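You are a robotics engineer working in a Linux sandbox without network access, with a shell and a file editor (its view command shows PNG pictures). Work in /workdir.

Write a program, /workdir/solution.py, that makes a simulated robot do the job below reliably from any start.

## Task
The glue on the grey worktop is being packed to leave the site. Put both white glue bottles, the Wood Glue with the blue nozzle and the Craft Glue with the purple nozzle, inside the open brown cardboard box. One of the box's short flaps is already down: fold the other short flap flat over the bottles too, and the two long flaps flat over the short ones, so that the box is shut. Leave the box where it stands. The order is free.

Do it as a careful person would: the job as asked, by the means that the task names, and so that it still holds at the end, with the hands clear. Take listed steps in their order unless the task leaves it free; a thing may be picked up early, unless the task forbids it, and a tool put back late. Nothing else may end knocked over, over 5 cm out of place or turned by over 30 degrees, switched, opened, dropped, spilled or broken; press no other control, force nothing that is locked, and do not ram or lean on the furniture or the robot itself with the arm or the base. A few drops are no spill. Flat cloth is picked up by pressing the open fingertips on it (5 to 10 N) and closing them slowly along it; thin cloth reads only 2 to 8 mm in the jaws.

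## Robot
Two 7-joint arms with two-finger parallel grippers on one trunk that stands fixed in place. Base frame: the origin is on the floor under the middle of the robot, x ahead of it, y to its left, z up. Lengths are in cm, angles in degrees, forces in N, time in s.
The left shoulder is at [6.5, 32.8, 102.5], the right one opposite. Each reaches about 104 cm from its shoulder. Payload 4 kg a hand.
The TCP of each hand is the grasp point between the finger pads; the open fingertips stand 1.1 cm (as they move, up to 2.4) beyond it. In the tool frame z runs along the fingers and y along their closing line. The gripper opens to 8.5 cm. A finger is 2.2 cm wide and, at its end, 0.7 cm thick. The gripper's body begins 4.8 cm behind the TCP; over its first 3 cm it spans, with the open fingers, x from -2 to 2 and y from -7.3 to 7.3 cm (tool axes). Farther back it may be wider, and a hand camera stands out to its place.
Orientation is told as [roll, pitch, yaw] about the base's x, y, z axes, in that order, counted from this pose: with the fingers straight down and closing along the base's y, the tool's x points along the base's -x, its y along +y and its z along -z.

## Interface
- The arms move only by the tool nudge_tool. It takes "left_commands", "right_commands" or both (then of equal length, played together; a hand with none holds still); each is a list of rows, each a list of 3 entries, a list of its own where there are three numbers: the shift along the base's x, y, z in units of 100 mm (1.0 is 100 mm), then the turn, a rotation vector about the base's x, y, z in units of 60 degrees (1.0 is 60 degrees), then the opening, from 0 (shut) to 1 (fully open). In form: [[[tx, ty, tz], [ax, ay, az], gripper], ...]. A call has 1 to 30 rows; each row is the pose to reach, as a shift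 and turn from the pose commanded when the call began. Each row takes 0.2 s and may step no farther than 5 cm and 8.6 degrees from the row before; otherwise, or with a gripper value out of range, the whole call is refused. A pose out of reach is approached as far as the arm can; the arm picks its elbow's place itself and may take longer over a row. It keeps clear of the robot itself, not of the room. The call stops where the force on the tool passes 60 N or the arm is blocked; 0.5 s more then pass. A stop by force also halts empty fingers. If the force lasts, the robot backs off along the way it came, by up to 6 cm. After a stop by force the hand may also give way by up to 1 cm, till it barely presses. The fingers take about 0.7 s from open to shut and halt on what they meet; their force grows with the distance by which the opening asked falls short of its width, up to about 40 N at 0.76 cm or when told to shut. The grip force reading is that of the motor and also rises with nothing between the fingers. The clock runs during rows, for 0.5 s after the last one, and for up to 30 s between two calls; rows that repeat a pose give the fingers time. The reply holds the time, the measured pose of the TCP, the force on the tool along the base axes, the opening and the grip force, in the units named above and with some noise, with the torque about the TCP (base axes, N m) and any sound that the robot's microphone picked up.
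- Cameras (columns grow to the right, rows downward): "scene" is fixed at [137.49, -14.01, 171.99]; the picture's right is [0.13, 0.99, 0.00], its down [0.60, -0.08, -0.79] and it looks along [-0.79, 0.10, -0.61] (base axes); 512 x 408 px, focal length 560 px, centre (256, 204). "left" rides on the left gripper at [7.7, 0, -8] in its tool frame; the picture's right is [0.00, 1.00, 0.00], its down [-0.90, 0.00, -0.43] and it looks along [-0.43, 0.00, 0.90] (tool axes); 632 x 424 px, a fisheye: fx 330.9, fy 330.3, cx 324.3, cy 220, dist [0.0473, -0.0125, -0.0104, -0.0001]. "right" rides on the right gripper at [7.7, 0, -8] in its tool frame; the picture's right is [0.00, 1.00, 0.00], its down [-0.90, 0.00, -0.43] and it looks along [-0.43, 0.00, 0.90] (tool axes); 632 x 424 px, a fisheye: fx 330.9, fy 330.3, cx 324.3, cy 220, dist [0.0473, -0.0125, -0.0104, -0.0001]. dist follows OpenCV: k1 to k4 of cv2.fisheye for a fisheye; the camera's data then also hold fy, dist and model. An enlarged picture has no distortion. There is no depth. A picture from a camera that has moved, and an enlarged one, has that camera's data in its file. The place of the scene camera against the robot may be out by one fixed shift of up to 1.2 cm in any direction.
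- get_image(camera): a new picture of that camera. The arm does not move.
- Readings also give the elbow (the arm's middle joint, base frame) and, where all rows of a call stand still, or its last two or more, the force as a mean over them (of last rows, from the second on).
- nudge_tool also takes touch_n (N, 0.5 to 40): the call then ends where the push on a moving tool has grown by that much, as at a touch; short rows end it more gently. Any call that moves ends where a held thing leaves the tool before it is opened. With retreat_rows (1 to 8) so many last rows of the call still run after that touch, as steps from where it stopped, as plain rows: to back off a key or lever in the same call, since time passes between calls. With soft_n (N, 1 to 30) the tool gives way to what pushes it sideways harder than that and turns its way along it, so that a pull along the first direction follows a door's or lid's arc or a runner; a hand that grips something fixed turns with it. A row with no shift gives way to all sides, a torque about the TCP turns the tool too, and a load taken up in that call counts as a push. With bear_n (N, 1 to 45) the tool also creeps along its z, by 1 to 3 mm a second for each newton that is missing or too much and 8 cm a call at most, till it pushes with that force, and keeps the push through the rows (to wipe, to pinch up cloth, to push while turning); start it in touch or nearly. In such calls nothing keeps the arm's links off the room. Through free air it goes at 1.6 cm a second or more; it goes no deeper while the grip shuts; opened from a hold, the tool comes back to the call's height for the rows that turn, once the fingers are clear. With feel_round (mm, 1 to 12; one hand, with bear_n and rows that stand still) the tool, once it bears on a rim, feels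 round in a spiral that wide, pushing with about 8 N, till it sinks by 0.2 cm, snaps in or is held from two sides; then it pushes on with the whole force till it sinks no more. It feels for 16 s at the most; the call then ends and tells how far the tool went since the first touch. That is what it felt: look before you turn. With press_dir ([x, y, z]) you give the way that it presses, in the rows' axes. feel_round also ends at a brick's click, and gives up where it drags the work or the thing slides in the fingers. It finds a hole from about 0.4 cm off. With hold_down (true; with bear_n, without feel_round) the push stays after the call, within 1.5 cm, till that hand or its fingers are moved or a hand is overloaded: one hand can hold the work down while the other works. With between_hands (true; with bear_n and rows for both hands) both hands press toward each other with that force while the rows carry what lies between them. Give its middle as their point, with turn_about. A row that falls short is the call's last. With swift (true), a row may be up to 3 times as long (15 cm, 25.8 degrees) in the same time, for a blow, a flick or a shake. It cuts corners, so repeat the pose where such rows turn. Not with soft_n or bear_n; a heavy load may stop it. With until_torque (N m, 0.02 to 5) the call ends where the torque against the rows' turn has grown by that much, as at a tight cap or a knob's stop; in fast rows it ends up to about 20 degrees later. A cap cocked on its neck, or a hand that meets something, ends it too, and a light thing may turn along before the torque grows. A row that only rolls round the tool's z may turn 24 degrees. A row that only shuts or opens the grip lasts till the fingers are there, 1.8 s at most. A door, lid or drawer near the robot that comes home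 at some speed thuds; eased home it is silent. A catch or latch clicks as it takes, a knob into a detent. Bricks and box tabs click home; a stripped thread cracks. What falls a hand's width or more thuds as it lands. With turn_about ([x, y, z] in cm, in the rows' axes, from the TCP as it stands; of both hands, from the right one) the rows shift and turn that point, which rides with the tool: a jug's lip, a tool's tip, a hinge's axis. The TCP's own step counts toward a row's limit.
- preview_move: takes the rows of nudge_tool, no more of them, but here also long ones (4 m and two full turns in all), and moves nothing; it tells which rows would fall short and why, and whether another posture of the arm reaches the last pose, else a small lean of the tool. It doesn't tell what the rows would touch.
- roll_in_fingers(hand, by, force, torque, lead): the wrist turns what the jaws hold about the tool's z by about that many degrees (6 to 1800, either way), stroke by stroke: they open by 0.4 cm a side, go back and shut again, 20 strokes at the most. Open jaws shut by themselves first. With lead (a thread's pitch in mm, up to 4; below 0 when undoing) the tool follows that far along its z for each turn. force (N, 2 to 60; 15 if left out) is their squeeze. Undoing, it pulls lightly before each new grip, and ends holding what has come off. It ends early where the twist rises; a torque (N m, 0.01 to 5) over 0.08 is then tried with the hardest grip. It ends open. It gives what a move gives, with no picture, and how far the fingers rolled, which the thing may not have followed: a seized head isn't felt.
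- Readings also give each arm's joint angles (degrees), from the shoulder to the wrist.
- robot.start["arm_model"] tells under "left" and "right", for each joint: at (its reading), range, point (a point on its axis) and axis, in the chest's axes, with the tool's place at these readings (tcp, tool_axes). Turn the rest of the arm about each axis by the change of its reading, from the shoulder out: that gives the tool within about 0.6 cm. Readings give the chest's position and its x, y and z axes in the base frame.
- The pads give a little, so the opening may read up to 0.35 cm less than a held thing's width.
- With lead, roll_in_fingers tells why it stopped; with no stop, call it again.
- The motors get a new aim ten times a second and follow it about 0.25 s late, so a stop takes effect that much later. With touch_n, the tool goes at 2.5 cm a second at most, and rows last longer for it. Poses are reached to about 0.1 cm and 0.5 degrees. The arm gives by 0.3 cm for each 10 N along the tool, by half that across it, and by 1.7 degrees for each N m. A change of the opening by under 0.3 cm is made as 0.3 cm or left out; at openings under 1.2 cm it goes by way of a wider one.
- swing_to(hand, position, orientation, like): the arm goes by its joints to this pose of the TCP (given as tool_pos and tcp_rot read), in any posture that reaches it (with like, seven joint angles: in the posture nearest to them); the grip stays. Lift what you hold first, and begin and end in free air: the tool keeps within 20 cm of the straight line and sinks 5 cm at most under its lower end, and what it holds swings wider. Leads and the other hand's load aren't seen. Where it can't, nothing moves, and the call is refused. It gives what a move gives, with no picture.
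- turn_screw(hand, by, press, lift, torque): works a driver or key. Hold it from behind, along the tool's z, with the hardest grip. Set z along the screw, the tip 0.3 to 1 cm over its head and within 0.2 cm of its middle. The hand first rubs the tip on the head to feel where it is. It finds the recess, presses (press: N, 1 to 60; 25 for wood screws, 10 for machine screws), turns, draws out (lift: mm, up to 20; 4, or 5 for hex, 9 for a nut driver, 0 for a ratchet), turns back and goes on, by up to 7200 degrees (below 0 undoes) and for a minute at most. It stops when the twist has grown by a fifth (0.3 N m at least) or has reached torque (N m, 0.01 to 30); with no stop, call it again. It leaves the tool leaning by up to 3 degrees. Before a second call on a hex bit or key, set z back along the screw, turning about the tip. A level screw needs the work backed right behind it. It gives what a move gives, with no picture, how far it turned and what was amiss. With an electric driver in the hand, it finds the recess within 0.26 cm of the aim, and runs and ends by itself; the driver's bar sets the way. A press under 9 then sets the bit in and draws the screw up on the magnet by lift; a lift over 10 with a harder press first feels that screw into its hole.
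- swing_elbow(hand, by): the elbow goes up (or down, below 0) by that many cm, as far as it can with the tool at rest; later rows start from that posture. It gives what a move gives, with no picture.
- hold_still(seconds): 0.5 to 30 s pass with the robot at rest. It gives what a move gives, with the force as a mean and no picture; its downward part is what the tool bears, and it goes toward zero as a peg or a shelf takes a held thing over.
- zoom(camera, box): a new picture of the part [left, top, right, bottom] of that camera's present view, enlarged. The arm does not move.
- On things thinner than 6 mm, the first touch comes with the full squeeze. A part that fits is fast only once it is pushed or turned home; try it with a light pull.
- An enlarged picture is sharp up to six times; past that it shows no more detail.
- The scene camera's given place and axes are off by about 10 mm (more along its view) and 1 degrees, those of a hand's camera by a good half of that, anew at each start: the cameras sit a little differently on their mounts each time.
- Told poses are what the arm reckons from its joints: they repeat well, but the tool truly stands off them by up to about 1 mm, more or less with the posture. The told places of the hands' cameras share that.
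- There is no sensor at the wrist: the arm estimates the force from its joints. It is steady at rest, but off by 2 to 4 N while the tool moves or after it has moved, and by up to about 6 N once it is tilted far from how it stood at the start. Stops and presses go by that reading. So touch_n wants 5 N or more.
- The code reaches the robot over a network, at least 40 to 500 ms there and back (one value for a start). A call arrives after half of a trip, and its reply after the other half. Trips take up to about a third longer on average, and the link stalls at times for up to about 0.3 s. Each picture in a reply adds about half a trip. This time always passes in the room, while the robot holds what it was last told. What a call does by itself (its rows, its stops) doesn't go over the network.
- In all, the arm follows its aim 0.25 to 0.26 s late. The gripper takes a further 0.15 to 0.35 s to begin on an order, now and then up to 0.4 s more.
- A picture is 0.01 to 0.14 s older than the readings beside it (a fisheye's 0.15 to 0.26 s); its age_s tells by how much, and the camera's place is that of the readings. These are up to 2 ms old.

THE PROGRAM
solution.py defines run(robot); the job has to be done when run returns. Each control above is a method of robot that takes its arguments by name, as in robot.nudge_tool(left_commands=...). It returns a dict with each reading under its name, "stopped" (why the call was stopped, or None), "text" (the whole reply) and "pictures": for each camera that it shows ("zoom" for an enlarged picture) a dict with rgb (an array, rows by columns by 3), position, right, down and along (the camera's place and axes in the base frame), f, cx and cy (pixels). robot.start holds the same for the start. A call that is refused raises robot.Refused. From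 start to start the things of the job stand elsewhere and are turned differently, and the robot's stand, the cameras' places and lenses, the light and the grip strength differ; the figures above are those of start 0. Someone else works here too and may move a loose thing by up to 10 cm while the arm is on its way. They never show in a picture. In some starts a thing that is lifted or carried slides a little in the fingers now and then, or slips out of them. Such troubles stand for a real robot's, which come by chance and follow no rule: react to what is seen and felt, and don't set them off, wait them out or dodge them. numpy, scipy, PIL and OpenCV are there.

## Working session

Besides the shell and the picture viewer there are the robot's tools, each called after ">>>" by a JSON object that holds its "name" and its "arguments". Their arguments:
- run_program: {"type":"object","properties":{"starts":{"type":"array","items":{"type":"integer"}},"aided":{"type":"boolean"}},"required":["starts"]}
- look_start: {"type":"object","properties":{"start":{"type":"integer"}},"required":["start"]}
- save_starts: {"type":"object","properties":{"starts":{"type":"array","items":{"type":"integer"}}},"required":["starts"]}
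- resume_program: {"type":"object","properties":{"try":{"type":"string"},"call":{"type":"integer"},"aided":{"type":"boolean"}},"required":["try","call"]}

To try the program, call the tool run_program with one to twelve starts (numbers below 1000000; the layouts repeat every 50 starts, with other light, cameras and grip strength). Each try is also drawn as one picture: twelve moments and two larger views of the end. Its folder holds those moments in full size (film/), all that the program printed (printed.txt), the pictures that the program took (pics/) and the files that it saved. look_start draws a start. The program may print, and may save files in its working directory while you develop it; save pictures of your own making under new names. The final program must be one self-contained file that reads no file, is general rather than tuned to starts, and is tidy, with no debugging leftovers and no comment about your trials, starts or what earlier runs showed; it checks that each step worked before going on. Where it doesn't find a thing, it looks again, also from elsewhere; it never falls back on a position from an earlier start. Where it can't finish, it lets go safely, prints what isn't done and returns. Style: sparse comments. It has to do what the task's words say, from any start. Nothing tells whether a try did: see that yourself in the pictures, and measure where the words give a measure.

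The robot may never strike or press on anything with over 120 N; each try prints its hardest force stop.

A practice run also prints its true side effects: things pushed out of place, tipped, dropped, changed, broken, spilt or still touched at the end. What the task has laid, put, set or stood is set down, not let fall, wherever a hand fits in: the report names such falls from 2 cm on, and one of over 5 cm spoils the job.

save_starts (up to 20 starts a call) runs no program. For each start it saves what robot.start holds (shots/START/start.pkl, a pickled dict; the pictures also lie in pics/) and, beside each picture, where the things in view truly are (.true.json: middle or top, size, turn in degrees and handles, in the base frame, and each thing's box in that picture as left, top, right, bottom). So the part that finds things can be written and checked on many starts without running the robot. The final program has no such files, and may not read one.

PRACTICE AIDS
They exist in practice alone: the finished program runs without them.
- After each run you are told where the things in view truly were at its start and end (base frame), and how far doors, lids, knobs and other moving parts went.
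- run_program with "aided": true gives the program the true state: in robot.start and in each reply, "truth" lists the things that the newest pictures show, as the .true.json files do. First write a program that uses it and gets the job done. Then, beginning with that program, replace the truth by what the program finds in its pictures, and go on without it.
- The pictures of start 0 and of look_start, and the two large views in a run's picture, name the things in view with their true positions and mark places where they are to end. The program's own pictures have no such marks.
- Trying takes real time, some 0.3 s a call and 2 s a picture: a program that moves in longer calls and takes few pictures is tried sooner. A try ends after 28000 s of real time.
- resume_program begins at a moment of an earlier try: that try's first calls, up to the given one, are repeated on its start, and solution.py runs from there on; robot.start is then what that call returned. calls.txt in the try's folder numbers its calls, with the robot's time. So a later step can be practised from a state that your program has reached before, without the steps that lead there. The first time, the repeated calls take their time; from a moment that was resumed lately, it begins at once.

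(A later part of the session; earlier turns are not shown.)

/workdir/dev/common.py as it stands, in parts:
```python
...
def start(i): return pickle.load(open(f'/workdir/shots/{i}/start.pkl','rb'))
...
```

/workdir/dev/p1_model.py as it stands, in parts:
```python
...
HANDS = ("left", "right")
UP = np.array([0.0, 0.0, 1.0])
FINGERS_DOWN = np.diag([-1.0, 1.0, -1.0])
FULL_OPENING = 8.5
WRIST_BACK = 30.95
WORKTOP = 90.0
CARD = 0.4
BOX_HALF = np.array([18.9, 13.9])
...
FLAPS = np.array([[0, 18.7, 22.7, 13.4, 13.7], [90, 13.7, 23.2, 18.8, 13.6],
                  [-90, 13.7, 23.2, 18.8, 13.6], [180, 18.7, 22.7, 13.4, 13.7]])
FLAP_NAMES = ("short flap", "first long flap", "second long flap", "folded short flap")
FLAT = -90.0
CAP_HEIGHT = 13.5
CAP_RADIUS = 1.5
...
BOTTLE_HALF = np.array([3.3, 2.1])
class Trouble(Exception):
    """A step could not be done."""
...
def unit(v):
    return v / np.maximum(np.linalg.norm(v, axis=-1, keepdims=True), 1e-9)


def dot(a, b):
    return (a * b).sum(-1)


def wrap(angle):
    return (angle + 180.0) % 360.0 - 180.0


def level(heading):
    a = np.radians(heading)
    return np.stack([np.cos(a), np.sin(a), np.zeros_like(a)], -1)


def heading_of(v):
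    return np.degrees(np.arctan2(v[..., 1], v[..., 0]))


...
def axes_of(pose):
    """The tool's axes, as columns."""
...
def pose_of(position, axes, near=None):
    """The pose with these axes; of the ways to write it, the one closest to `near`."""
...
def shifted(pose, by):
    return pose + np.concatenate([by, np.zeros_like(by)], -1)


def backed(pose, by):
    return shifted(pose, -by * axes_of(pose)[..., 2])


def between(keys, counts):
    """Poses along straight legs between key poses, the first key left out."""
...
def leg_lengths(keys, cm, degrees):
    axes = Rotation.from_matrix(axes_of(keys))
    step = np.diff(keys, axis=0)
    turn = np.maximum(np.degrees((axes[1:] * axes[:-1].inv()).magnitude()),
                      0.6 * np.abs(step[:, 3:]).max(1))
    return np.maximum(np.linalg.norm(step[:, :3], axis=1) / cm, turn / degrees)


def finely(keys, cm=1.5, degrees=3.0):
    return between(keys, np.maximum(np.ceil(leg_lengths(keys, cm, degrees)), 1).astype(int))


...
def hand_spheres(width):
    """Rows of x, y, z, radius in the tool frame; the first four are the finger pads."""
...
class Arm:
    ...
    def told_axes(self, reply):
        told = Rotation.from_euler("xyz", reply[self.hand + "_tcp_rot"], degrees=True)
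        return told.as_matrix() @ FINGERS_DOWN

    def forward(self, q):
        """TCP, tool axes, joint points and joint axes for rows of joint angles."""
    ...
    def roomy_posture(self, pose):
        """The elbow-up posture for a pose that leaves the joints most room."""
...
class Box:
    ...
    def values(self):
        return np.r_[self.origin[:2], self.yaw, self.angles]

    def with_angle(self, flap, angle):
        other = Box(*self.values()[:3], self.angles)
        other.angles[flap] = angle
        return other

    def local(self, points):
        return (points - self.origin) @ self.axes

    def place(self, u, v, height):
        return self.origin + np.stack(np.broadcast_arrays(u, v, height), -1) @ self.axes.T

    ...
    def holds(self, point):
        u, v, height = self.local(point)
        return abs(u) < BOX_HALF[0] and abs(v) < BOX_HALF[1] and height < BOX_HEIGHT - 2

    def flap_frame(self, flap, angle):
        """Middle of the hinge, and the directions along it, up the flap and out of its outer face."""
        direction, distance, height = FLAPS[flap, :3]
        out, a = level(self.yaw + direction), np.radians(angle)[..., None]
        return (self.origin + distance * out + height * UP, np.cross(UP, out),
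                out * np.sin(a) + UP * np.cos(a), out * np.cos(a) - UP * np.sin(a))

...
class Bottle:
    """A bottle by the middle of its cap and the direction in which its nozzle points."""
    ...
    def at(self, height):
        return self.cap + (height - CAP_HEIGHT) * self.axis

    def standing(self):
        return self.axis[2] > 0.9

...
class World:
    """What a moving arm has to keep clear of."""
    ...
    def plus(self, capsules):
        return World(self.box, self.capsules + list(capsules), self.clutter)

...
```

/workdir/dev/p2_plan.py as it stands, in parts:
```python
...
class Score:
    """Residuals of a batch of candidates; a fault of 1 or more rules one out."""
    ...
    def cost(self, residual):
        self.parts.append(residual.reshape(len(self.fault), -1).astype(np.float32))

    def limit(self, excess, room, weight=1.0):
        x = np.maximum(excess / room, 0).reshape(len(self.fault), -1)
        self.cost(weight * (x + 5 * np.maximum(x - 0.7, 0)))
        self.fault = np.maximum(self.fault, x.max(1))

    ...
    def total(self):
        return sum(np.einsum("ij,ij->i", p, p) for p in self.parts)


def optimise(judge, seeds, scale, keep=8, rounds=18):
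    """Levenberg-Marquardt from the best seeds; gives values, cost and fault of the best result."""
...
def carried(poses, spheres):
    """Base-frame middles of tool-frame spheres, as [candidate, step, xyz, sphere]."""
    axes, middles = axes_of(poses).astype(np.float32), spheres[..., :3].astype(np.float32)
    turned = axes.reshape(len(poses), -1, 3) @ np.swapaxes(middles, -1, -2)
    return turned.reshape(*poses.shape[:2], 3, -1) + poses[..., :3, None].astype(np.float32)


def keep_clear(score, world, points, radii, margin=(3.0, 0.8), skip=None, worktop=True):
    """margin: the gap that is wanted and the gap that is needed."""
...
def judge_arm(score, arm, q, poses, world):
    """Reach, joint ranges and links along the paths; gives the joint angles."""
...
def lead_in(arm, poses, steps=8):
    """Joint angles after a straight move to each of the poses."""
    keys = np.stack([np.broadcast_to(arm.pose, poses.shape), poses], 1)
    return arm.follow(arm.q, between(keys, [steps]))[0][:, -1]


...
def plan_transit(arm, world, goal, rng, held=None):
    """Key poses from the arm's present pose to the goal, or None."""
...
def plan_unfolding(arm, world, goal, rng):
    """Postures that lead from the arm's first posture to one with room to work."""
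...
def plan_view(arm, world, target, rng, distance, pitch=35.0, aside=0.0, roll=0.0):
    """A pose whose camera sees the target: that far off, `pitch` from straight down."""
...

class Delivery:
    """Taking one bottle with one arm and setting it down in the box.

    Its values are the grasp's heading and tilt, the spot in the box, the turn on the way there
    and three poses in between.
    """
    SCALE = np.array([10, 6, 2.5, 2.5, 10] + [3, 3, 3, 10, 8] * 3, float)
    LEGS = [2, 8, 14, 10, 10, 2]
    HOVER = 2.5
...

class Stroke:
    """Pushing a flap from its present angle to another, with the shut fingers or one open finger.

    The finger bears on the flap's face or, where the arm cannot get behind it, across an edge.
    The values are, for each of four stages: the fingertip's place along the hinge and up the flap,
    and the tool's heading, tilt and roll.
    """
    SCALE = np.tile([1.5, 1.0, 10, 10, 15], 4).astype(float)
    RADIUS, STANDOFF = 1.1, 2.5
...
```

```bash
cd /workdir/dev; python3 - <<'E'
s=open('p2_plan.py').read()
i=s.index('class Delivery:'); j=s.index('class Stroke:')
s=s[:i]+'''class Carry:
    """Taking a bottle with one arm and setting it down, in the box or at a spot on the worktop.

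    The values are the grasp's heading and tilt, the spot in the box's frame, the turn on the way
    there and three poses in between.
    """
    SCALE = np.array([10, 6, 2.5, 2.5, 10] + [3, 3, 3, 10, 8] * 3, float)
    LEGS = [2, 8, 14, 10, 10, 2]
    HOVER, STANDOFF = 2.5, 11.0

    def __init__(self, arm, world, bottle, favoured=None, into_box=True, flip=False):
        self.arm, self.world, self.bottle = arm, world, bottle
        self.favoured, self.into_box, self.flip = favoured, into_box, flip
        self.fixed_grasp = None
        self.values, self.cost, self.fault = None, np.inf, np.inf
        upright = bottle.standing()
        self.hold_width = 2 * (CAP_RADIUS if upright else BOTTLE_HALF[0])
        self.open_width = 6.5 if upright else FULL_OPENING

    def grasps(self, v):
        if self.fixed_grasp is not None:
            return np.tile(self.fixed_grasp, (len(v), 1))
        pose = np.column_stack([np.zeros((len(v), 3)), v[:, :2], np.zeros(len(v))])
        plain = axes_of(pose)
        if self.bottle.standing():
            return shifted(pose, self.bottle.cap + 0.35 * UP - 0.9 * plain[..., 2])
        nozzle = -self.bottle.axis if self.flip else self.bottle.axis
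        usual = wrap(heading_of(self.bottle.cap - self.arm.shoulder) - heading_of(nozzle))
        roll = np.degrees(np.arctan2(plain[..., 1] @ nozzle, plain[..., 0] @ nozzle))
        pose[:, 5] = usual + wrap(roll - usual)
        return shifted(pose, self.bottle.at(6.0) + 0.3 * UP - 0.3 * plain[..., 2])

    def keys(self, v):
        """Key poses from the grasp to the set-down, and the bottle's spheres in the tool frame."""
        grasp = self.grasps(v)
        held = (self.bottle.spheres()[:, :3] - grasp[:, None, :3]) @ axes_of(grasp)
        down = grasp.copy()
        down[:, 3] += v[:, 4]
        middle = (self.bottle.at(7.0) - grasp[:, :3])[:, None] @ axes_of(grasp)
        height = (7.0 if self.bottle.standing() else BOTTLE_HALF[1]) + CARD * self.into_box
        down[:, :3] = self.world.box.place(v[:, 2], v[:, 3], height) - dot(axes_of(down), middle)
        vias = np.concatenate([v[:, 5:].reshape(-1, 3, 5), np.tile(grasp[:, None, 5:], (1, 3, 1))], 2)
        vias[:, 0, :5] += grasp[:, :5]
        vias[:, 1:, :5] += down[:, None, :5]
        ends = [grasp, shifted(grasp, self.HOVER * UP), shifted(down, self.HOVER * UP), down]
        return np.concatenate([np.stack(ends[:2], 1), vias, np.stack(ends[2:], 1)], 1), held

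    def judge(self, v, fine=False):
        keys, held = self.keys(v)
        grasp, down = keys[:, 0], keys[:, -1]
        poses = finely(keys[0])[None] if fine else between(keys, self.LEGS)
        score, world = Score(len(v)), self.world
        shut, spread = hand_spheres(self.hold_width), hand_spheres(self.open_width)
        keep_clear(score, world, carried(poses, shut), shut[:, 3], (3.0, 0.6))
        radii = self.bottle.spheres()[:, 3]
        load = carried(poses, held)
        from_start, from_end = (np.linalg.norm(poses[..., :3] - e[:, None, :3], axis=-1) for e in (grasp, down))
        gap = world.distance(self.bottle.spheres()[:, :3].T) - radii
        short = np.maximum(2.2 - gap, 0) * np.clip(1.5 - from_start / 10, 0, 1)[..., None]
        keep_clear(score, world, load, radii, (3.4 - short, 1.0 - short), worktop=False)
        lowest = (load[..., 2, :] - radii).min(-1) - WORKTOP
        wanted = np.minimum(from_start, from_end)
        score.cost(0.15 * np.maximum(np.minimum(0.7 * wanted, 20 if self.into_box else 3) - 1 - lowest, 0))
        score.limit(2.0 - v[:, 7::5], 1.0)
        score.limit(np.abs(poses[..., 4] - grasp[:, None, 4]), 38.0, 0.6)
        score.cost(0.08 * np.diff(poses, axis=1) * [1, 1, 1, 0.3, 0.3, 0.3])
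        free = [backed(down, d) for d in (0, 3, 6)]
        arm_path = [poses[:, ::1 if fine else 3], down[:, None], free[-1][:, None]]
        q = self.arm.q
        if self.fixed_grasp is None:
            approach = [backed(grasp, d) for d in np.linspace(self.STANDOFF, 0, 5)]
            free += approach
            arm_path.insert(0, np.stack(approach[::2], 1))
            q = lead_in(self.arm, approach[0])
            if self.bottle.standing():
                score.limit(np.abs(grasp[:, 4] - 35), 30.0 if self.into_box else 55.0, 1.2)
            else:
                score.limit(np.abs(axes_of(grasp)[:, 2, 1]), 0.36, 3.0)
                score.limit(np.abs(grasp[:, 4]) - 25, 30.0)
        keep_clear(score, world, carried(np.stack(free, 1), spread), spread[:, 3], (2.5, 0.5),
                   worktop=self.bottle.standing())
        judge_arm(score, self.arm, q, np.concatenate(arm_path, 1), world)
        if self.into_box:
            score.limit(np.abs(v[:, 2:4]) - (BOX_HALF - 5), 2.0)
        else:
            score.limit(np.abs(v[:, 2:4] - self.favoured), 1.5)
        if self.favoured is not None:
            score.cost(0.3 * (v[:, 2:4] - self.favoured))
        return score

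    def seeds(self, rng, n):
        box, shoulder = self.world.box, self.arm.shoulder
        v = np.zeros((n, len(self.SCALE)))
        v[:, 0] = heading_of(self.bottle.cap - shoulder) + rng.normal(0, 22, n)
        v[:, 1] = rng.uniform(15 if self.bottle.standing() else 0, 52 if self.into_box else 88, n)
        v[:, 2:4] = rng.uniform([-5, -9], [13, 9], (n, 2)) if self.into_box else self.favoured
        grasp = self.grasps(v)
        spot = box.place(v[:, 2], v[:, 3], 0.0)
        v[:, 4] = heading_of(spot - shoulder) - grasp[:, 3] + rng.normal(0, 15, n)
        way = (spot - grasp[:, :3])[:, :2]
        if not self.into_box:
            v[:, 4] *= rng.uniform(0, 1, n)
            bend = rng.normal(0, 4, (n, 2))
            for k, f in enumerate((0.3, -0.5, -0.2)):
                v[:, 5 + 5 * k:9 + 5 * k] = np.column_stack([f * way + bend, np.full(n, 3.0), f * v[:, 4]])
            return v
        inward = unit((spot - shoulder)[:, :2])
        lift, lean = rng.uniform(25, 40, n), rng.uniform(0, 20, n)
        back = unit((shoulder - grasp[:, :3])[:, :2]) * rng.uniform(0, 22, (n, 1)) + rng.normal(0, 4, (n, 2))
        v[:, 5:10] = np.column_stack([back, lift * rng.uniform(0.5, 1, n), np.zeros(n), lean])
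        over = -unit(way) * rng.uniform(0, 22, (n, 1)) - inward * rng.uniform(0, 22, (n, 1))
        v[:, 10:15] = np.column_stack([over, lift, -v[:, 4] * rng.uniform(0, 0.4, n), lean])
        within = (box.opening() - spot)[:, :2] * rng.uniform(0, 1, (n, 1)) - inward * rng.uniform(0, 7, (n, 1))
        v[:, 15:20] = np.column_stack([within, rng.uniform(14, 27, n), np.zeros(n), lean / 2])
        return v

    def solve(self, rng, n=900):
        seeds = self.seeds(rng, n) if n else self.values[None]
        if n and self.values is not None:
            seeds[0] = self.values
        self.values, self.cost, self.fault = optimise(self.judge, seeds, self.SCALE, max(1, n // 75), 22)
        if self.fault < 1:
            self.fault = self.judge(self.values[None], fine=True).fault[0]
        return self.fault < 1

    def path(self):
        return self.keys(self.values[None])[0][0]

    def delivered(self):
        keys = self.path()
        turn = axes_of(keys[-1]) @ axes_of(keys[0]).T
        return Bottle(keys[-1, :3] + turn @ (self.bottle.cap - keys[0, :3]), turn @ self.bottle.axis)


def rank(plan):
    return plan.cost + 1e3 * (plan.fault >= 1)


def best_of(plans, rng, n=900):
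    for plan in plans:
        plan.solve(rng, n)
    return min(plans, key=rank)


'''+s[j:]
open('p2_plan.py','w').write(s)
E
cat > p4_job.py <<'E'

# ---------------------------------------------------------------- moving

class Hands:
    """The robot's controls, with the arms' state kept up to date."""

    def __init__(self, robot):
        self.robot = robot
        self.arms = [Arm(robot.start, hand) for hand in HANDS]
        self.asked = dict.fromkeys(HANDS, 1.0)
        self.aim = {}
        self.read(robot.start)

    def read(self, reply):
        self.reply = reply
        for arm in self.arms:
            position, axes = np.array(reply[arm.hand + "_tool_pos"], float), arm.told_axes(reply)
            arm.q = np.radians(reply[arm.hand + "_joint angles"])
            arm.pose = pose_of(position, axes, arm.pose)
            arm.width = float(np.clip(reply[arm.hand + "_gripper_width"], 0, FULL_OPENING))
            if arm.hand not in self.aim or not self.near(arm, self.aim[arm.hand], 0.4, 1.5):
                self.aim[arm.hand] = arm.pose.copy()
        return reply

    @staticmethod
    def near(arm, pose, cm, degrees):
        return leg_lengths(np.array([arm.pose, pose]), cm, degrees)[0] < 1

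    def force(self, arm):
        return np.array(self.reply[arm.hand + "_contact_force"], float)

    def play(self, arm, keys, cm=3.0, degrees=6.0, **options):
        """Moves through the key poses; gives why the arm stopped, or None."""
        keys = np.atleast_2d(keys)
        first = pose_of(self.aim[arm.hand][:3], axes_of(self.aim[arm.hand]), keys[0])
        poses = finely(np.vstack([first, keys]), cm, degrees)
        for part in np.array_split(poses, -(-len(poses) // 30)):
            aim = self.aim[arm.hand]
            turns = Rotation.from_matrix(axes_of(part) @ axes_of(aim).T).as_rotvec(degrees=True) / 60
            rows = [[((pose - aim)[:3] / 10).tolist(), turn.tolist(), self.asked[arm.hand]]
                    for pose, turn in zip(part, turns)]
            reply = self.robot.nudge_tool(**{arm.hand + "_commands": rows}, **options)
            arm.pose, self.aim[arm.hand] = part[-1], part[-1]
            self.read(reply)
            if reply["stopped"]:
                self.aim[arm.hand] = arm.pose.copy()
                return reply["stopped"]
            if not self.near(arm, part[-1], 1.2, 5.0):
                return "the arm fell short"
        return None

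    def must_play(self, arm, keys, **options):
        stop = self.play(arm, keys, **options)
        if stop:
            raise Trouble(f"{arm.hand} arm: {stop}")

    def grip(self, arm, width):
        opening = width / FULL_OPENING
        if abs(opening - self.asked[arm.hand]) > 0.01:
            self.asked[arm.hand] = opening
            rows = [[[0, 0, 0], [0, 0, 0], opening]] * 2
            self.read(self.robot.nudge_tool(**{arm.hand + "_commands": rows}))

    def swing(self, arm, q):
        """Goes by the joints, in steps short enough to stay on the straight way."""
        first = arm.q
        steps = max(1, int(np.ceil(np.degrees(np.abs(q - first).max()) / 70)))
        for k in range(1, steps + 1):
            like = first + (q - first) * k / steps
            tcp, axes = (v[0] for v in arm.forward(like[None])[:2])
            told = Rotation.from_matrix(axes @ FINGERS_DOWN).as_euler("xyz", degrees=True)
            try:
                reply = self.robot.swing_to(hand=arm.hand, position=tcp.tolist(), orientation=told.tolist(),
                                            like=np.degrees(like).tolist())
            except self.robot.Refused as refusal:
                raise Trouble(f"{arm.hand} arm: {refusal}")
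            arm.pose = pose_of(tcp, axes)
            self.aim[arm.hand] = arm.pose
            self.read(reply)
            if reply["stopped"]:
                raise Trouble(f"{arm.hand} arm: {reply['stopped']}")


# ---------------------------------------------------------------- the job

class Job:
    def __init__(self, robot):
        self.hands = Hands(robot)
        self.arms = self.hands.arms
        self.eyes = Eyes(robot, self.hands)
        self.rng = np.random.default_rng(1)
        self.bottles = dict.fromkeys(BOTTLES)
        self.packed = set()

    @property
    def box(self):
        return self.eyes.box

    def world(self, arm, without=None):
        capsules = [(np.array([0, 0, 60.0]), np.array([0, 0, 220.0]), 6.0)]
        for other in self.arms:
            if other is not arm:
                capsules += other.capsules()
        for name, bottle in self.bottles.items():
            if bottle is not None and name != without:
                capsules += bottle.capsules()
        return World(self.box, capsules, self.eyes.clutter)

    def ready_pose(self, arm):
        heading = arm.side * max(arm.side * heading_of(self.box.origin - arm.shoulder) + 35, 12)
        return np.r_[(arm.shoulder + 42 * level(heading))[:2], WORKTOP + 49, heading, 58, 0]

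    def go(self, arm, goal):
        for attempt in range(2):
            keys = plan_transit(arm, self.world(arm), goal, self.rng)
            if keys is not None:
                return self.hands.must_play(arm, keys[1:])
            if attempt == 0:
                self.rest(arm)
        raise Trouble(f"{arm.hand} arm: no clear way")

    def rest(self, arm):
        """Back to the ready pose, with the elbow up."""
        goal = self.ready_pose(arm)
        if not self.hands.near(arm, goal, 4.0, 10.0):
            keys = plan_transit(arm, self.world(arm), goal, self.rng)
            if keys is None:
                raise Trouble(f"{arm.hand} arm: no clear way back")
            self.hands.must_play(arm, keys[1:])
        roomy = arm.roomy_posture(goal)
        if np.degrees(np.abs(roomy - arm.q).max()) > 20:
            self.hands.swing(arm, roomy)

    def unfold(self):
        for arm in self.arms:
            self.hands.play(arm, shifted(arm.pose, 11 * UP))
        for arm in self.arms:
            postures, _ = plan_unfolding(arm, self.world(arm), self.ready_pose(arm), self.rng)
            for q in postures:
                self.hands.swing(arm, q)

    def look(self, arm, target, distance, **wish):
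        """A picture of the target by this arm's camera, or None where it gets no view."""
        pose, _ = plan_view(arm, self.world(arm), target, self.rng, distance, **wish)
        if pose is None:
            return None
        self.go(arm, pose)
        return self.eyes.take(arm)

    def measure_box(self):
        views = []
        for arm in self.arms:
            for distance, pitch, aside, roll in ((56, 42, -25, 0), (50, 28, 0, 35), (52, 45, 15, -35)):
                views.append(self.look(arm, self.box.place(0.0, 0.0, 20.0), distance, pitch=pitch,
                                       aside=arm.side * aside, roll=arm.side * roll))
            self.rest(arm)
        self.eyes.calibrate([view for view in views if view] + [self.eyes.take()])

    def check_box(self, arm=None):
        """Looks at the box again; tells whether it is where it was."""
        before = self.box
        self.eyes.update_box([self.eyes.take()] + ([self.eyes.take(arm)] if arm else []))
        change = np.abs(self.box.values() - before.values())
        return change[:2].max() < 0.7 and change[2] < 2 and change[3:].max() < 5

    # ------------------------------------------------------------ bottles

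    def nearer_arm(self, point):
        return min(self.arms, key=lambda arm: np.linalg.norm(point - arm.shoulder))

    def survey(self, name):
        """Two pictures side by side, for the bottle's place and what stands around it."""
        target = self.bottles[name].cap
        plans = [(plan_view(arm, self.world(arm), target, self.rng, 38, pitch=32), arm) for arm in self.arms]
        (pose, _), arm = min(plans, key=lambda plan: plan[0][1])
        self.go(arm, pose)
        views = [self.eyes.take(arm)]
        self.hands.must_play(arm, shifted(pose, -5.0 * arm.side * axes_of(pose)[:, 1]))
        views.append(self.eyes.take(arm))
        self.eyes.map_clutter(views)
        self.bottles[name] = self.eyes.find_bottle(name, views, self.bottles[name])
        self.rest(arm)

    def carries(self, name, bottle, extra=(), **options):
        arms = [arm for arm in self.arms if np.linalg.norm(bottle.cap - arm.shoulder) < 104]
        flips = (False,) if bottle.standing() else (False, True)
        return [Carry(arm, self.world(arm, name).plus(extra), bottle, flip=flip, **options)
                for arm in arms for flip in flips]

    def plan_staging(self, name):
        """A short move on the worktop, to where the bottle can be taken from above."""
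        bottle, box = self.bottles[name], self.box
        grid = np.arange(-32.0, 33, 3)
        spots = (bottle.cap + np.stack(np.broadcast_arrays(grid[:, None], grid, 0.0), -1)).reshape(-1, 3)
        spots[:, 2] = WORKTOP + CAP_HEIGHT
        spots = spots[self.eyes.free_worktop(spots) & ~(np.abs(box.local(spots)[:, :2]) < BOX_HALF + 5).all(1)]
        spheres = hand_spheres(6.5)
        ease = np.full(len(spots), np.inf)
        for arm in self.arms:
            for aside, tilt in ((0, 30), (0, 42), (25, 38), (-25, 38), (45, 35), (-45, 35)):
                grasp = np.column_stack([spots, heading_of(spots - arm.shoulder) + aside, np.tile([tilt, 0], (len(spots), 1))])
                poses = np.stack([grasp, backed(grasp, 6), backed(grasp, 12), shifted(backed(grasp, 6), 12 * UP)], 1)
                score = Score(len(spots))
                keep_clear(score, self.world(arm, name), carried(poses, spheres), spheres[:, 3], (5.0, 1.0))
                score.limit(np.linalg.norm(backed(grasp, WRIST_BACK)[:, :3] - arm.shoulder, axis=1) - 68, 4.0)
                ease = np.minimum(ease, score.total() + (aside / 40) ** 2)
        ease += (np.linalg.norm(spots - bottle.cap, axis=1) / 9) ** 2
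        best = None
        for _ in range(min(8, len(spots))):
            spot = spots[np.argmin(ease)]
            ease[np.linalg.norm(spots - spot, axis=1) < 6.5] += 1e3
            move = best_of(self.carries(name, bottle, favoured=box.local(spot)[:2], into_box=False), self.rng, 450)
            if move.fault < 1:
                then = best_of(self.carries(name, move.delivered()), self.rng, 600)
                if best is None or move.cost + rank(then) < best[0]:
                    best = move.cost + rank(then), move
                if then.fault < 0.8:
                    break
        return best and best[1]

    def plan_pair(self, names):
        """The first bottle's way into the box, chosen to leave room for the second."""
        options = []
        for first, second in (names, names[::-1]):
            arm = best_of(self.carries(first, self.bottles[first]), self.rng, 450).arm
            for favoured in ((-2, -8), (-2, 8), (13, -8), (13, 8)):
                plans = self.carries(first, self.bottles[first], favoured=np.array(favoured, float))
                plan = best_of([p for p in plans if p.arm is arm], self.rng, 450)
                if plan.fault < 1:
                    there = plan.delivered().capsules()
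                    then = best_of(self.carries(second, self.bottles[second], there), self.rng, 450)
                    plan.favoured = plan.values[2:4].copy()
                    plan.solve(self.rng, 0)
                    options.append((rank(plan) + rank(then), first, plan))
            if options and min(option[0] for option in options) < 9:
                break
        return min(options, key=lambda option: option[0])[1:] if options else None

    def plan_next(self, names):
        direct = {name: best_of(self.carries(name, self.bottles[name]), self.rng, 1200) for name in names}
        for name, plan in direct.items():
            if plan.fault > 0.9 or plan.cost > 12:
                staging = self.plan_staging(name)
                if staging:
                    return name, staging
        choice = self.plan_pair(names) if len(names) > 1 else None
        name, plan = choice or min(direct.items(), key=lambda item: rank(item[1]))
        if plan.fault >= 1:
            raise Trouble(f"no way found to bring the {name} into the box")
        return name, plan

    def close_in(self, name, plan):
        """Brings the open hand round the bottle, looking on the way; False if the bottle has gone."""
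        arm = plan.arm
        self.hands.grip(arm, plan.open_width)
        self.go(arm, backed(plan.path()[0], plan.STANDOFF))
        for distance in (4.5, 0.0, None):
            seen = self.eyes.find_bottle(name, [self.eyes.take(arm)], plan.bottle)
            self.bottles[name] = seen
            if seen is None or np.linalg.norm(seen.cap - plan.bottle.cap) > 2.0:
                return False
            off = np.linalg.norm(seen.cap - plan.bottle.cap)
            if distance is None and off < 0.3:
                break
            plan.bottle = seen
            self.hands.must_play(arm, backed(plan.path()[0], distance or 0.0), cm=1.5)
        return True

    def fetch(self, name, plan):
        arm, hands = plan.arm, self.hands
        if not self.close_in(name, plan):
            log("bottle moved")
            self.hands.must_play(arm, backed(plan.path()[0], plan.STANDOFF))
            return
        hands.grip(arm, 0.0)
        log("gripped", arm.width)
        keys = plan.path()
        for k in range(1, len(keys) - 1):
            stop = hands.play(arm, keys[k], cm=1.5, degrees=3.0)
            log("carry", k, stop, arm.width, self.eyes.in_hand(arm, name))
            if stop or abs(arm.width - plan.hold_width) > 0.6:
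                raise Trouble("lost the bottle")
        stop = hands.play(arm, shifted(keys[-1], -1.0 * UP), cm=0.25, touch_n=5)
        log("set down", arm.pose[2] - keys[-1, 2], hands.force(arm), stop)
        hands.grip(arm, plan.open_width)
        hands.must_play(arm, backed(keys[-1], 6.0), cm=1.5)
        self.bottles[name] = self.eyes.find_bottle(name, [self.eyes.take(arm)], plan.delivered())
        log("left at", self.bottles[name].cap, self.bottles[name].axis, "meant", plan.delivered().cap)
        if self.box.holds(self.bottles[name].cap):
            self.packed.add(name)

    def pack(self):
        for name in BOTTLES:
            self.bottles[name] = self.eyes.find_bottle(name, [], None)
        for name in BOTTLES:
            self.survey(name)
        for _ in range(8):
            names = [name for name in BOTTLES if name not in self.packed]
            if not names:
                return
            self.check_box()
            name, plan = self.plan_next(names)
            log("plan", name, plan.arm.hand, plan.into_box, plan.cost, plan.fault, plan.values[:5], plan.values[9::5])
            self.fetch(name, plan)
            self.rest(plan.arm)

    # ------------------------------------------------------------ flaps

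    def strokes(self, flap, last, fingers=(0,), box=None):
        plans = []
        for arm in self.arms:
            world = self.world(arm)
            plans += [Stroke(arm, World(box or world.box, world.capsules, world.clutter), flap, last, finger)
                      for finger in fingers]
        return best_of(plans, self.rng, 1200)

    def plan_fold(self, flap):
        """The next stroke toward getting this flap flat."""
        whole = self.strokes(flap, FLAT)
        angle = self.box.angles[flap]
        if whole.cost < 3.5 and whole.fault < 1 or angle < -50:
            return whole
        part = self.strokes(flap, min(-20.0, angle - 30), (0, 1, -1))
        best = min(whole, part, key=rank)
        if flap == 0 and rank(best) > 4.5:
            for other in (1, 2):
                if self.box.angles[other] < WIDE - 5:
                    easier = self.strokes(0, part.last, (0, 1, -1), self.box.with_angle(other, WIDE))
                    if rank(easier) < 0.75 * rank(best):
                        opener = self.strokes(other, WIDE)
                        if opener.fault < 1:
                            return opener
        return best

    def push(self, stroke):
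        arm, hands = stroke.arm, self.hands
        poses = stroke.path()
        hands.grip(arm, stroke.width)
        self.go(arm, poses[0])
        if not self.check_box(arm):
            return
        if stroke.last > FLAT:
            hands.must_play(arm, poses[1:], cm=1.2)
        else:
            hands.must_play(arm, poses[1:-3], cm=1.2)
            hands.must_play(arm, shifted(poses[-2], 0.5 * UP), cm=1.2)
            stop = hands.play(arm, shifted(poses[-2], -1.0 * UP), cm=0.12, touch_n=5)
            log("press", arm.pose[2] - poses[-2, 2], hands.force(arm), stop)
            hands.must_play(arm, shifted(arm.pose, 4 * UP))
        self.eyes.box = self.box.with_angle(stroke.flap, stroke.last)

    def shut(self):
        longs = sorted((1, 2), key=lambda f: np.linalg.norm(self.box.flap_frame(f, np.float64(0))[0][:2]))
        for flap in [0] + longs:
            for _ in range(6):
                if self.box.angles[flap] < FLAT + 2:
                    break
                stroke = self.plan_fold(flap)
                log("stroke", stroke.flap, stroke.arm.hand, stroke.finger, stroke.first, stroke.last, stroke.cost, stroke.fault, stroke.values[:5])
                if stroke.fault >= 1:
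                    raise Trouble(f"no way found to fold the {FLAP_NAMES[flap]}")
                self.push(stroke)
                self.look(stroke.arm, self.box.place(0.0, 0.0, 22.0), 50, pitch=42)
                self.check_box(stroke.arm)
                log("box", self.box.values())
                self.rest(stroke.arm)

    def work(self):
        self.unfold()
        self.measure_box()
        self.pack()
        self.shut()


WIDE = 58.0
E
cat > p3_truth.py <<'E'
import pickle,time
BOTTLES={'Wood Glue':0,'Craft Glue':1}
T0=time.time(); HANDSREF=[]
def log(*a):
    np.set_printoptions(precision=2,suppress=True,linewidth=200)
    print('[%.0f|%.0f]'%(HANDSREF[0].reply['time_s'] if HANDSREF else 0,time.time()-T0),*[round(float(x),2) if isinstance(x,(float,np.floating)) else x for x in a],flush=True)
class Eyes:
    def __init__(s,robot,hands):
        s.robot,s.hands=robot,hands; s.clutter=None; s.rec=[]; HANDSREF.append(hands); s.box=None; s.known=[]
        s.truth=robot.start['truth']; s.update_box([]); s.tag='start'; s.collect()
    def collect(s):
        for t in s.truth:
            if t['name']=='glue bottle' and not any(np.linalg.norm(np.array(t['centre'])-k)<15 for k in s.known): s.known.append(np.array(t['centre']))
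    def take(s,arm=None):
        cam=arm.hand if arm else 'scene'; r=s.robot.get_image(camera=cam); s.truth=r['truth']
        if len(s.known)<2: s.collect()
        import sys
        s.rec.append(dict(cam=cam,caller=sys._getframe(1).f_code.co_name+'/'+sys._getframe(2).f_code.co_name,truth=r['truth'],reply={k:v for k,v in s.hands.reply.items() if k not in('pictures','truth','text')},pic={k:v for k,v in r['pictures'][cam].items() if k!='rgb'}))
        pickle.dump(s.rec,open('rec.pkl','wb'))
        return s.rec[-1]
    def calibrate(s,v): s.update_box(v)
    def update_box(s,v):
        b=[t for t in s.truth if t['name']=='cardboard box']
        if not b: return
        b=b[0]; box=Box(*b['centre'][:2],b['yaw'],s.box.angles if s.box else (30,45,45,-90))
        if s.box: box.yaw=s.box.yaw+wrap(box.yaw-s.box.yaw)
        for t in s.truth:
            if 'flap' in t['name']:
                if 'right' in t['name']: box=Box(*b['centre'][:2],box.yaw+wrap(heading_of(np.array(t['pivot'])-b['centre'])-box.yaw),box.angles)
        for t in s.truth:
            if 'flap' in t['name']:
                k=np.argmin(np.abs(wrap(heading_of(np.array(t['pivot'])-b['centre'])-box.yaw-FLAPS[:,0]))); box.angles[k]=t['now']
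        s.box=box
    def map_clutter(s,v): pass
    def free_worktop(s,p):
        if abs(s.box.origin[1])>30:
            d=unit(s.box.origin*[1,1,0]); return (p-s.box.origin)@d>-14
        return (p[:,0]>57)&(p[:,1]>-55)&(p[:,1]<36)
    def tb(s,near,truth):
        b=[t for t in truth if t['name']=='glue bottle']
        return min(b,key=lambda t:np.linalg.norm(np.array(t['centre'])-near)) if b else None
    def find_bottle(s,name,views,near):
        if near is None:
            c=sorted(s.known,key=lambda k:-heading_of(k))[BOTTLES[name]]; return Bottle(c+[0,0,4.75])
        t=s.tb(near.cap,s.truth)
        if t is None or t['tilt']>10: log('bottle?',t)
        return Bottle(np.array(t['centre'])+[0,0,4.75])
    def in_hand(s,arm,name):
        s.take(arm); t=s.tb(arm.pose[:3],s.truth)
        return t and ((np.array(t['centre'])-arm.pose[:3])@axes_of(arm.pose),t['tilt'],round(arm.pose[4]))
E
cat > run_truth.py <<'E'

def run(robot):
    job=Job(robot)
    try: job.work()
    except Trouble as e: log('TROUBLE',e); job.eyes.take(); [job.eyes.take(a) for a in job.arms]
E
cat p1_model.py p2_plan.py p3_truth.py p4_job.py run_truth.py > ../solution.py; python3 -c "import ast;ast.parse(open('../solution.py').read())"
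```

```text
(no output)
```

>>> {"name": "run_program", "arguments": {"starts": [0,2], "aided": true}}

```text
start 0: the program ran to its end; ended at 246 s after 129 calls; force stops 0; side effects: none; picture: runs/007_start0/film.png
truly, at the start (base frame, cm): glue bottle middle [66.1, 27.3, 98.7], turned 105.0 degrees; cardboard box middle [74.5, 0.1, 101.3], turned -95.0 degrees; glue bottle middle [62.1, -33.9, 98.7], turned 72.0 degrees; cardboard box right flap middle [72.5, -21.9, 118.7], turned to 30.1 degrees (shut -90.0, open 60.0); cardboard box back flap middle [93.0, -1.5, 118.0], turned to 45.2 degrees (shut -90.0, open 60.0); cardboard box front flap middle [56.0, 1.7, 118.0], turned to 45.2 degrees (shut -90.0, open 60.0); cardboard box left flap middle [75.6, 11.9, 112.7], turned to -90.0 degrees (shut -90.0, open 60.0)
truly, at the end (base frame, cm): glue bottle middle [75.1, -10.6, 99.3], turned 98.0 degrees; cardboard box middle [74.5, 0.1, 101.3], turned -95.0 degrees; cardboard box right flap middle [73.5, -11.7, 112.7], turned to -90.0 degrees (shut -90.0, open 60.0); cardboard box back flap middle [81.4, -0.5, 113.2], turned to -90.0 degrees (shut -90.0, open 60.0); cardboard box front flap middle [67.6, 0.7, 113.2], turned to -90.0 degrees (shut -90.0, open 60.0)
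truly, parts that move: cardboard box right flap turns from -90 (shut) to 60 (open) degrees: 30.1 at the start, -90 to 30.1 on the way, -90 at the end; cardboard box back flap turns from -90 (shut) to 60 (open) degrees: 45.2 at the start, -90 to 45.6 on the way, -90 at the end; cardboard box front flap turns from -90 (shut) to 60 (open) degrees: 45.2 at the start, -90 to 45.4 on the way, -90 at the end; cardboard box left flap turns from -90 (shut) to 60 (open) degrees: -90 at the start, -90 to -90 on the way, -90 at the end; sealant gun trigger slides from 0 (shut) to 28 (open) mm: -0 at the start, -0 to -0 on the way, -0 at the end; sealant gun rod slides from 0 (shut) to 135 (open) mm: 0 at the start, 0 to 0 on the way, 0 at the end
[71|169] plan Wood Glue left True 2.5 0.7 [-25.36  34.95  10.35   1.66  -9.24] [5.84 5.32 4.51]
[92|211] gripped 2.99
[93|215] carry 1 None 2.92 (array([-2.99,  0.09,  5.25]), 0, 35)
[97|227] carry 2 None 2.92 (array([-3.03,  0.  ,  5.33]), 6, 41)
[100|239] carry 3 None 2.92 (array([-2.99,  0.06,  5.26]), 5, 40)
[104|248] carry 4 None 2.92 (array([-2.96,  0.13,  5.31]), 5, 39)
[107|258] carry 5 None 2.92 (array([-2.99,  0.15,  5.22]), 0, 35)
[110|265] set down 0.42 [-1.  -1.4  0.8] stopped in row 12 (left hand): the force on the tool changed by as much as was asked; the commanded pose now lies on the row's line, as far along as the tool got
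[113|274] left at [ 75.1  -10.6  104.05] [0. 0. 1.] meant [ 75.21 -10.36 103.9 ]
[121|293] plan Craft Glue right True 2.19 0.2 [ 0.92 33.43 -0.33 -1.35 44.32] [-2.99  4.99  5.16]
[133|318] gripped 2.96
[134|323] carry 1 None 2.96 (array([-2.88, -0.  ,  5.34]), 1, 34)
[137|334] carry 2 None 2.96 (array([-2.86, -0.05,  5.42]), 4, 31)
[141|347] carry 3 None 2.96 (array([-2.89, -0.08,  5.41]), 4, 38)
[145|359] carry 4 None 2.96 (array([-2.88, -0.05,  5.54]), 4, 39)
[149|371] carry 5 None 2.96 (array([-2.86, -0.03,  5.39]), 1, 34)
[152|381] set down 0.44 [ 1.   1.2 -1.7] stopped in row 12 (right hand): the force on the tool changed by as much as was asked; the commanded pose now lies on the row's line, as far along as the tool got
[155|392] left at [ 73.2    0.6  104.05] [0. 0. 1.] meant [ 73.18   0.55 103.9 ]
[160|404] stroke 0 right 0 30.1 -90.0 0.06 0.02 [-4.67 10.37 64.12 48.28 -0.24]
[179|446] press 0.38 [0.1 0.2 0.8] stopped in row 6 (right hand): the force on the tool changed by as much as was asked; the commanded pose now lies on the row's line, as far along as the tool got
[183|456] box [ 74.5    0.1  -95.22 -90.    45.4   45.4  -90.  ]
[186|463] stroke 2 right 0 45.4 -90.0 0.09 0.02 [ 3.19 11.38  2.02 44.17 -3.67]
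[203|502] press 0.38 [1.5 0.6 0.5] stopped in row 6 (right hand): the force on the tool changed by as much as was asked; the commanded pose now lies on the row's line, as far along as the tool got
[207|515] box [ 74.5    0.1  -95.22 -90.    45.6  -90.   -90.  ]
[219|539] stroke 1 right 0 45.6 -90.0 1.81 0.62 [-16.84   9.85  47.58 103.87  95.93]
[239|587] press 0.08 [1.1 1.1 2.5] stopped in row 9 (right hand): the force on the tool changed by as much as was asked; the commanded pose now lies on the row's line, as far along as the tool got
[243|598] box [ 74.5    0.1  -95.22 -90.   -90.   -90.   -90.  ]

start 2: the program ran to its end; ended at 330 s after 151 calls; force stops 0; side effects: none; picture: runs/007_start2/film.png
truly, at the start (base frame, cm): glue bottle middle [60.0, 45.9, 98.7], turned 145.0 degrees; cardboard box middle [70.5, 12.0, 101.3], turned -1.0 degrees; glue bottle middle [90.0, -37.0, 98.7], turned 49.0 degrees; cardboard box right flap middle [92.6, 11.5, 118.7], turned to 30.1 degrees (shut -90.0, open 60.0); cardboard box back flap middle [70.9, 30.5, 118.0], turned to 45.2 degrees (shut -90.0, open 60.0); cardboard box front flap middle [70.1, -6.5, 118.0], turned to 45.2 degrees (shut -90.0, open 60.0)
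truly, at the end (base frame, cm): cardboard box middle [70.5, 12.0, 101.3], turned -1.0 degrees; cardboard box right flap middle [82.4, 11.8, 112.7], turned to -90.0 degrees (shut -90.0, open 60.0); cardboard box back flap middle [70.7, 18.9, 113.2], turned to -90.0 degrees (shut -90.0, open 60.0); cardboard box front flap middle [70.4, 5.1, 113.2], turned to -90.0 degrees (shut -90.0, open 60.0); cardboard box left flap middle [58.7, 12.3, 112.7], turned to -90.0 degrees (shut -90.0, open 60.0)
truly, parts that move: cardboard box right flap turns from -90 (shut) to 60 (open) degrees: 30.1 at the start, -90 to 30.2 on the way, -90 at the end; cardboard box back flap turns from -90 (shut) to 60 (open) degrees: 45.2 at the start, -90 to 45.8 on the way, -90 at the end; cardboard box front flap turns from -90 (shut) to 60 (open) degrees: 45.2 at the start, -90 to 59.8 on the way, -90 at the end; cardboard box left flap turns from -90 (shut) to 60 (open) degrees: -90 at the start, -90 to -90 on the way, -90 at the end; cordless brad nailer safety nose slides from 0 (shut) to 8 (open) mm: -0 at the start, -0 to -0 on the way, -0 at the end; cordless glue gun trigger slides from 0 (shut) to 16 (open) mm: -0 at the start, -0 to -0 on the way, -0 at the end; sealant gun trigger slides from 0 (shut) to 28 (open) mm: -0 at the start, -0 to -0 on the way, -0 at the end; sealant gun rod slides from 0 (shut) to 135 (open) mm: 0 at the start, 0 to 0 on the way, 0 at the end
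5,  5.2 ]), 9, 48)
[104|244] carry 4 None 2.92 (array([-3.3 , -0.01,  5.13]), 3, 42)
[109|256] carry 5 None 2.92 (array([-3.32, -0.03,  5.12]), 0, 39)
[112|263] set down 0.46 [-0.5  0.1 -0.4] stopped in row 12 (left hand): the force on the tool changed by as much as was asked; the commanded pose now lies on the row's line, as far along as the tool got
[115|274] left at [ 82.5   18.4  104.05] [0. 0. 1.] meant [ 82.38  18.36 103.9 ]
[122|290] plan Craft Glue right True 3.53 0.7 [25.17 43.96 12.15 -2.89 -9.54] [-1.02 10.03  3.7 ]
[135|319] gripped 2.92
[137|330] carry 1 None 2.92 (array([-3.62, -0.06,  4.68]), 0, 44)
[141|342] carry 2 None 2.92 (array([-3.65,  0.07,  4.81]), 1, 43)
[146|360] carry 3 None 2.92 (array([-3.63, -0.05,  4.75]), 10, 54)
[150|375] carry 4 None 2.92 (array([-3.59, -0.02,  4.67]), 4, 48)
[154|397] carry 5 None 2.92 (array([-3.66, -0.02,  4.62]), 1, 44)
[157|406] set down 0.33 [ 3.5 -0.2  0.1] stopped in row 12 (right hand): the force on the tool changed by as much as was asked; the commanded pose now lies on the row's line, as far along as the tool got
[160|413] left at [ 82.6    8.9  104.05] [0. 0. 1.] meant [ 82.59   8.85 103.9 ]
[170|441] stroke 2 left 0 45.2 58.0 0.01 0.0 [  1.81  11.4  -81.76  84.35   0.13]
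[204|506] box [ 70.5   12.    -1.23  30.2   45.4   59.5  -90.  ]
[210|526] stroke 0 right 1 30.2 -20.0 8.41 0.75 [-12.33  11.19  38.47  85.08  48.73]
[241|592] box [ 70.5   12.    -0.92 -18.    45.5   59.6  -90.  ]
[247|603] stroke 0 left 0 -18.0 -90.0 0.85 0.6 [  9.    11.77 -16.77  60.01  -2.97]
[267|647] press 0.32 [0.5 1.9 1. ] stopped in row 7 (left hand): the force on the tool changed by as much as was asked; the commanded pose now lies on the row's line, as far along as the tool got
[271|659] box [ 70.5   12.    -0.92 -90.    45.6   59.8  -90.  ]
[274|665] stroke 2 right 0 59.8 -90.0 0.12 0.08 [-3.28 11.42 78.45 51.63 -5.1 ]
[295|720] press 0.35 [2.2 1.2 2.3] stopped in row 6 (right hand): the force on the tool changed by as much as was asked; the commanded pose now lies on the row's line, as far along as the tool got
[299|733] box [ 70.5   12.    -0.92 -90.    45.8  -90.   -90.  ]
[303|741] stroke 1 left 0 45.8 -90.0 0.11 0.1 [  1.24  11.42 -64.8   56.1   10.08]
[320|787] press 0.34 [1.3 2.1 1.8] stopped in row 6 (left hand): the force on the tool changed by as much as was asked; the commanded pose now lies on the row's line, as far along as the tool got
[325|801] box [ 70.5   12.    -0.92 -90.   -90.   -90.   -90.  ]
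```

```bash
cd /workdir; ls -la --time-style=full-iso runs/007_start0 runs/007_start2 | cut -c24-; python3 - <<'E'
import collections
for s in (0,2):
    prev=0; T=collections.Counter(); N=collections.Counter()
    for l in open(f'runs/007_start{s}/calls.txt'):
        p=l.split(); t=float(p[1]); T[p[3]]+=t-prev; N[p[3]]+=1; prev=t
    print({k:(round(v),N[k]) for k,v in T.items()})
E
head -32 runs/007_start0/calls.txt | cut -d' ' -f2,4 | tr '\n' ';'
```

```text
t    4096 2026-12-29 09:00:04.290431630 +0000 .
t    4096 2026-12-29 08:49:26.386408315 +0000 ..
t    2731 1970-01-01 00:00:00.000000000 +0000 calls.txt
t    4096 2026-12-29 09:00:04.234431627 +0000 film
t 1378134 1970-01-01 00:00:00.000000000 +0000 film.png
t    4096 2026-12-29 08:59:24.843218018 +0000 pics
t    2497 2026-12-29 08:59:24.859326017 +0000 printed.txt
t  125629 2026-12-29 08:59:24.859326017 +0000 rec.pkl
t   56523 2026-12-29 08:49:26.038721690 +0000 solution.py



t    4096 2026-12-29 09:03:41.822439580 +0000 .
t    4096 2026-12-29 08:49:26.386408315 +0000 ..
t    3226 1970-01-01 00:00:00.000000000 +0000 calls.txt
t    4096 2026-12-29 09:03:41.806439580 +0000 film
t 1545000 1970-01-01 00:00:00.000000000 +0000 film.png
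t    4096 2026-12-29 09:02:47.814113800 +0000 pics
t    2790 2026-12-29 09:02:47.827679789 +0000 printed.txt
t  163762 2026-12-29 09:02:47.827679789 +0000 rec.pkl
t   56523 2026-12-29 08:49:26.393617488 +0000 solution.py
{'nudge_tool': (200, 69), 'swing_to': (42, 14), 'get_image': (4, 46)}
{'nudge_tool': (282, 81), 'swing_to': (39, 14), 'get_image': (9, 56)}
1.4 nudge_tool;2.8 nudge_tool;6.1 swing_to;9.4 swing_to;12.7 swing_to;16.1 swing_to;19.6 swing_to;22.9 swing_to;25.9 nudge_tool;26.0 get_image;28.1 nudge_tool;28.2 get_image;31.8 nudge_tool;31.9 get_image;35.3 nudge_tool;38.0 swing_to;40.4 swing_to;43.4 nudge_tool;43.4 get_image;45.5 nudge_tool;45.5 get_image;50.0 nudge_tool;50.1 get_image;54.3 nudge_tool;57.7 swing_to;60.1 swing_to;60.2 get_image;62.4 nudge_tool;62.4 get_image;63.5 nudge_tool;63.5 get_image;65.4 nudge_tool;
```

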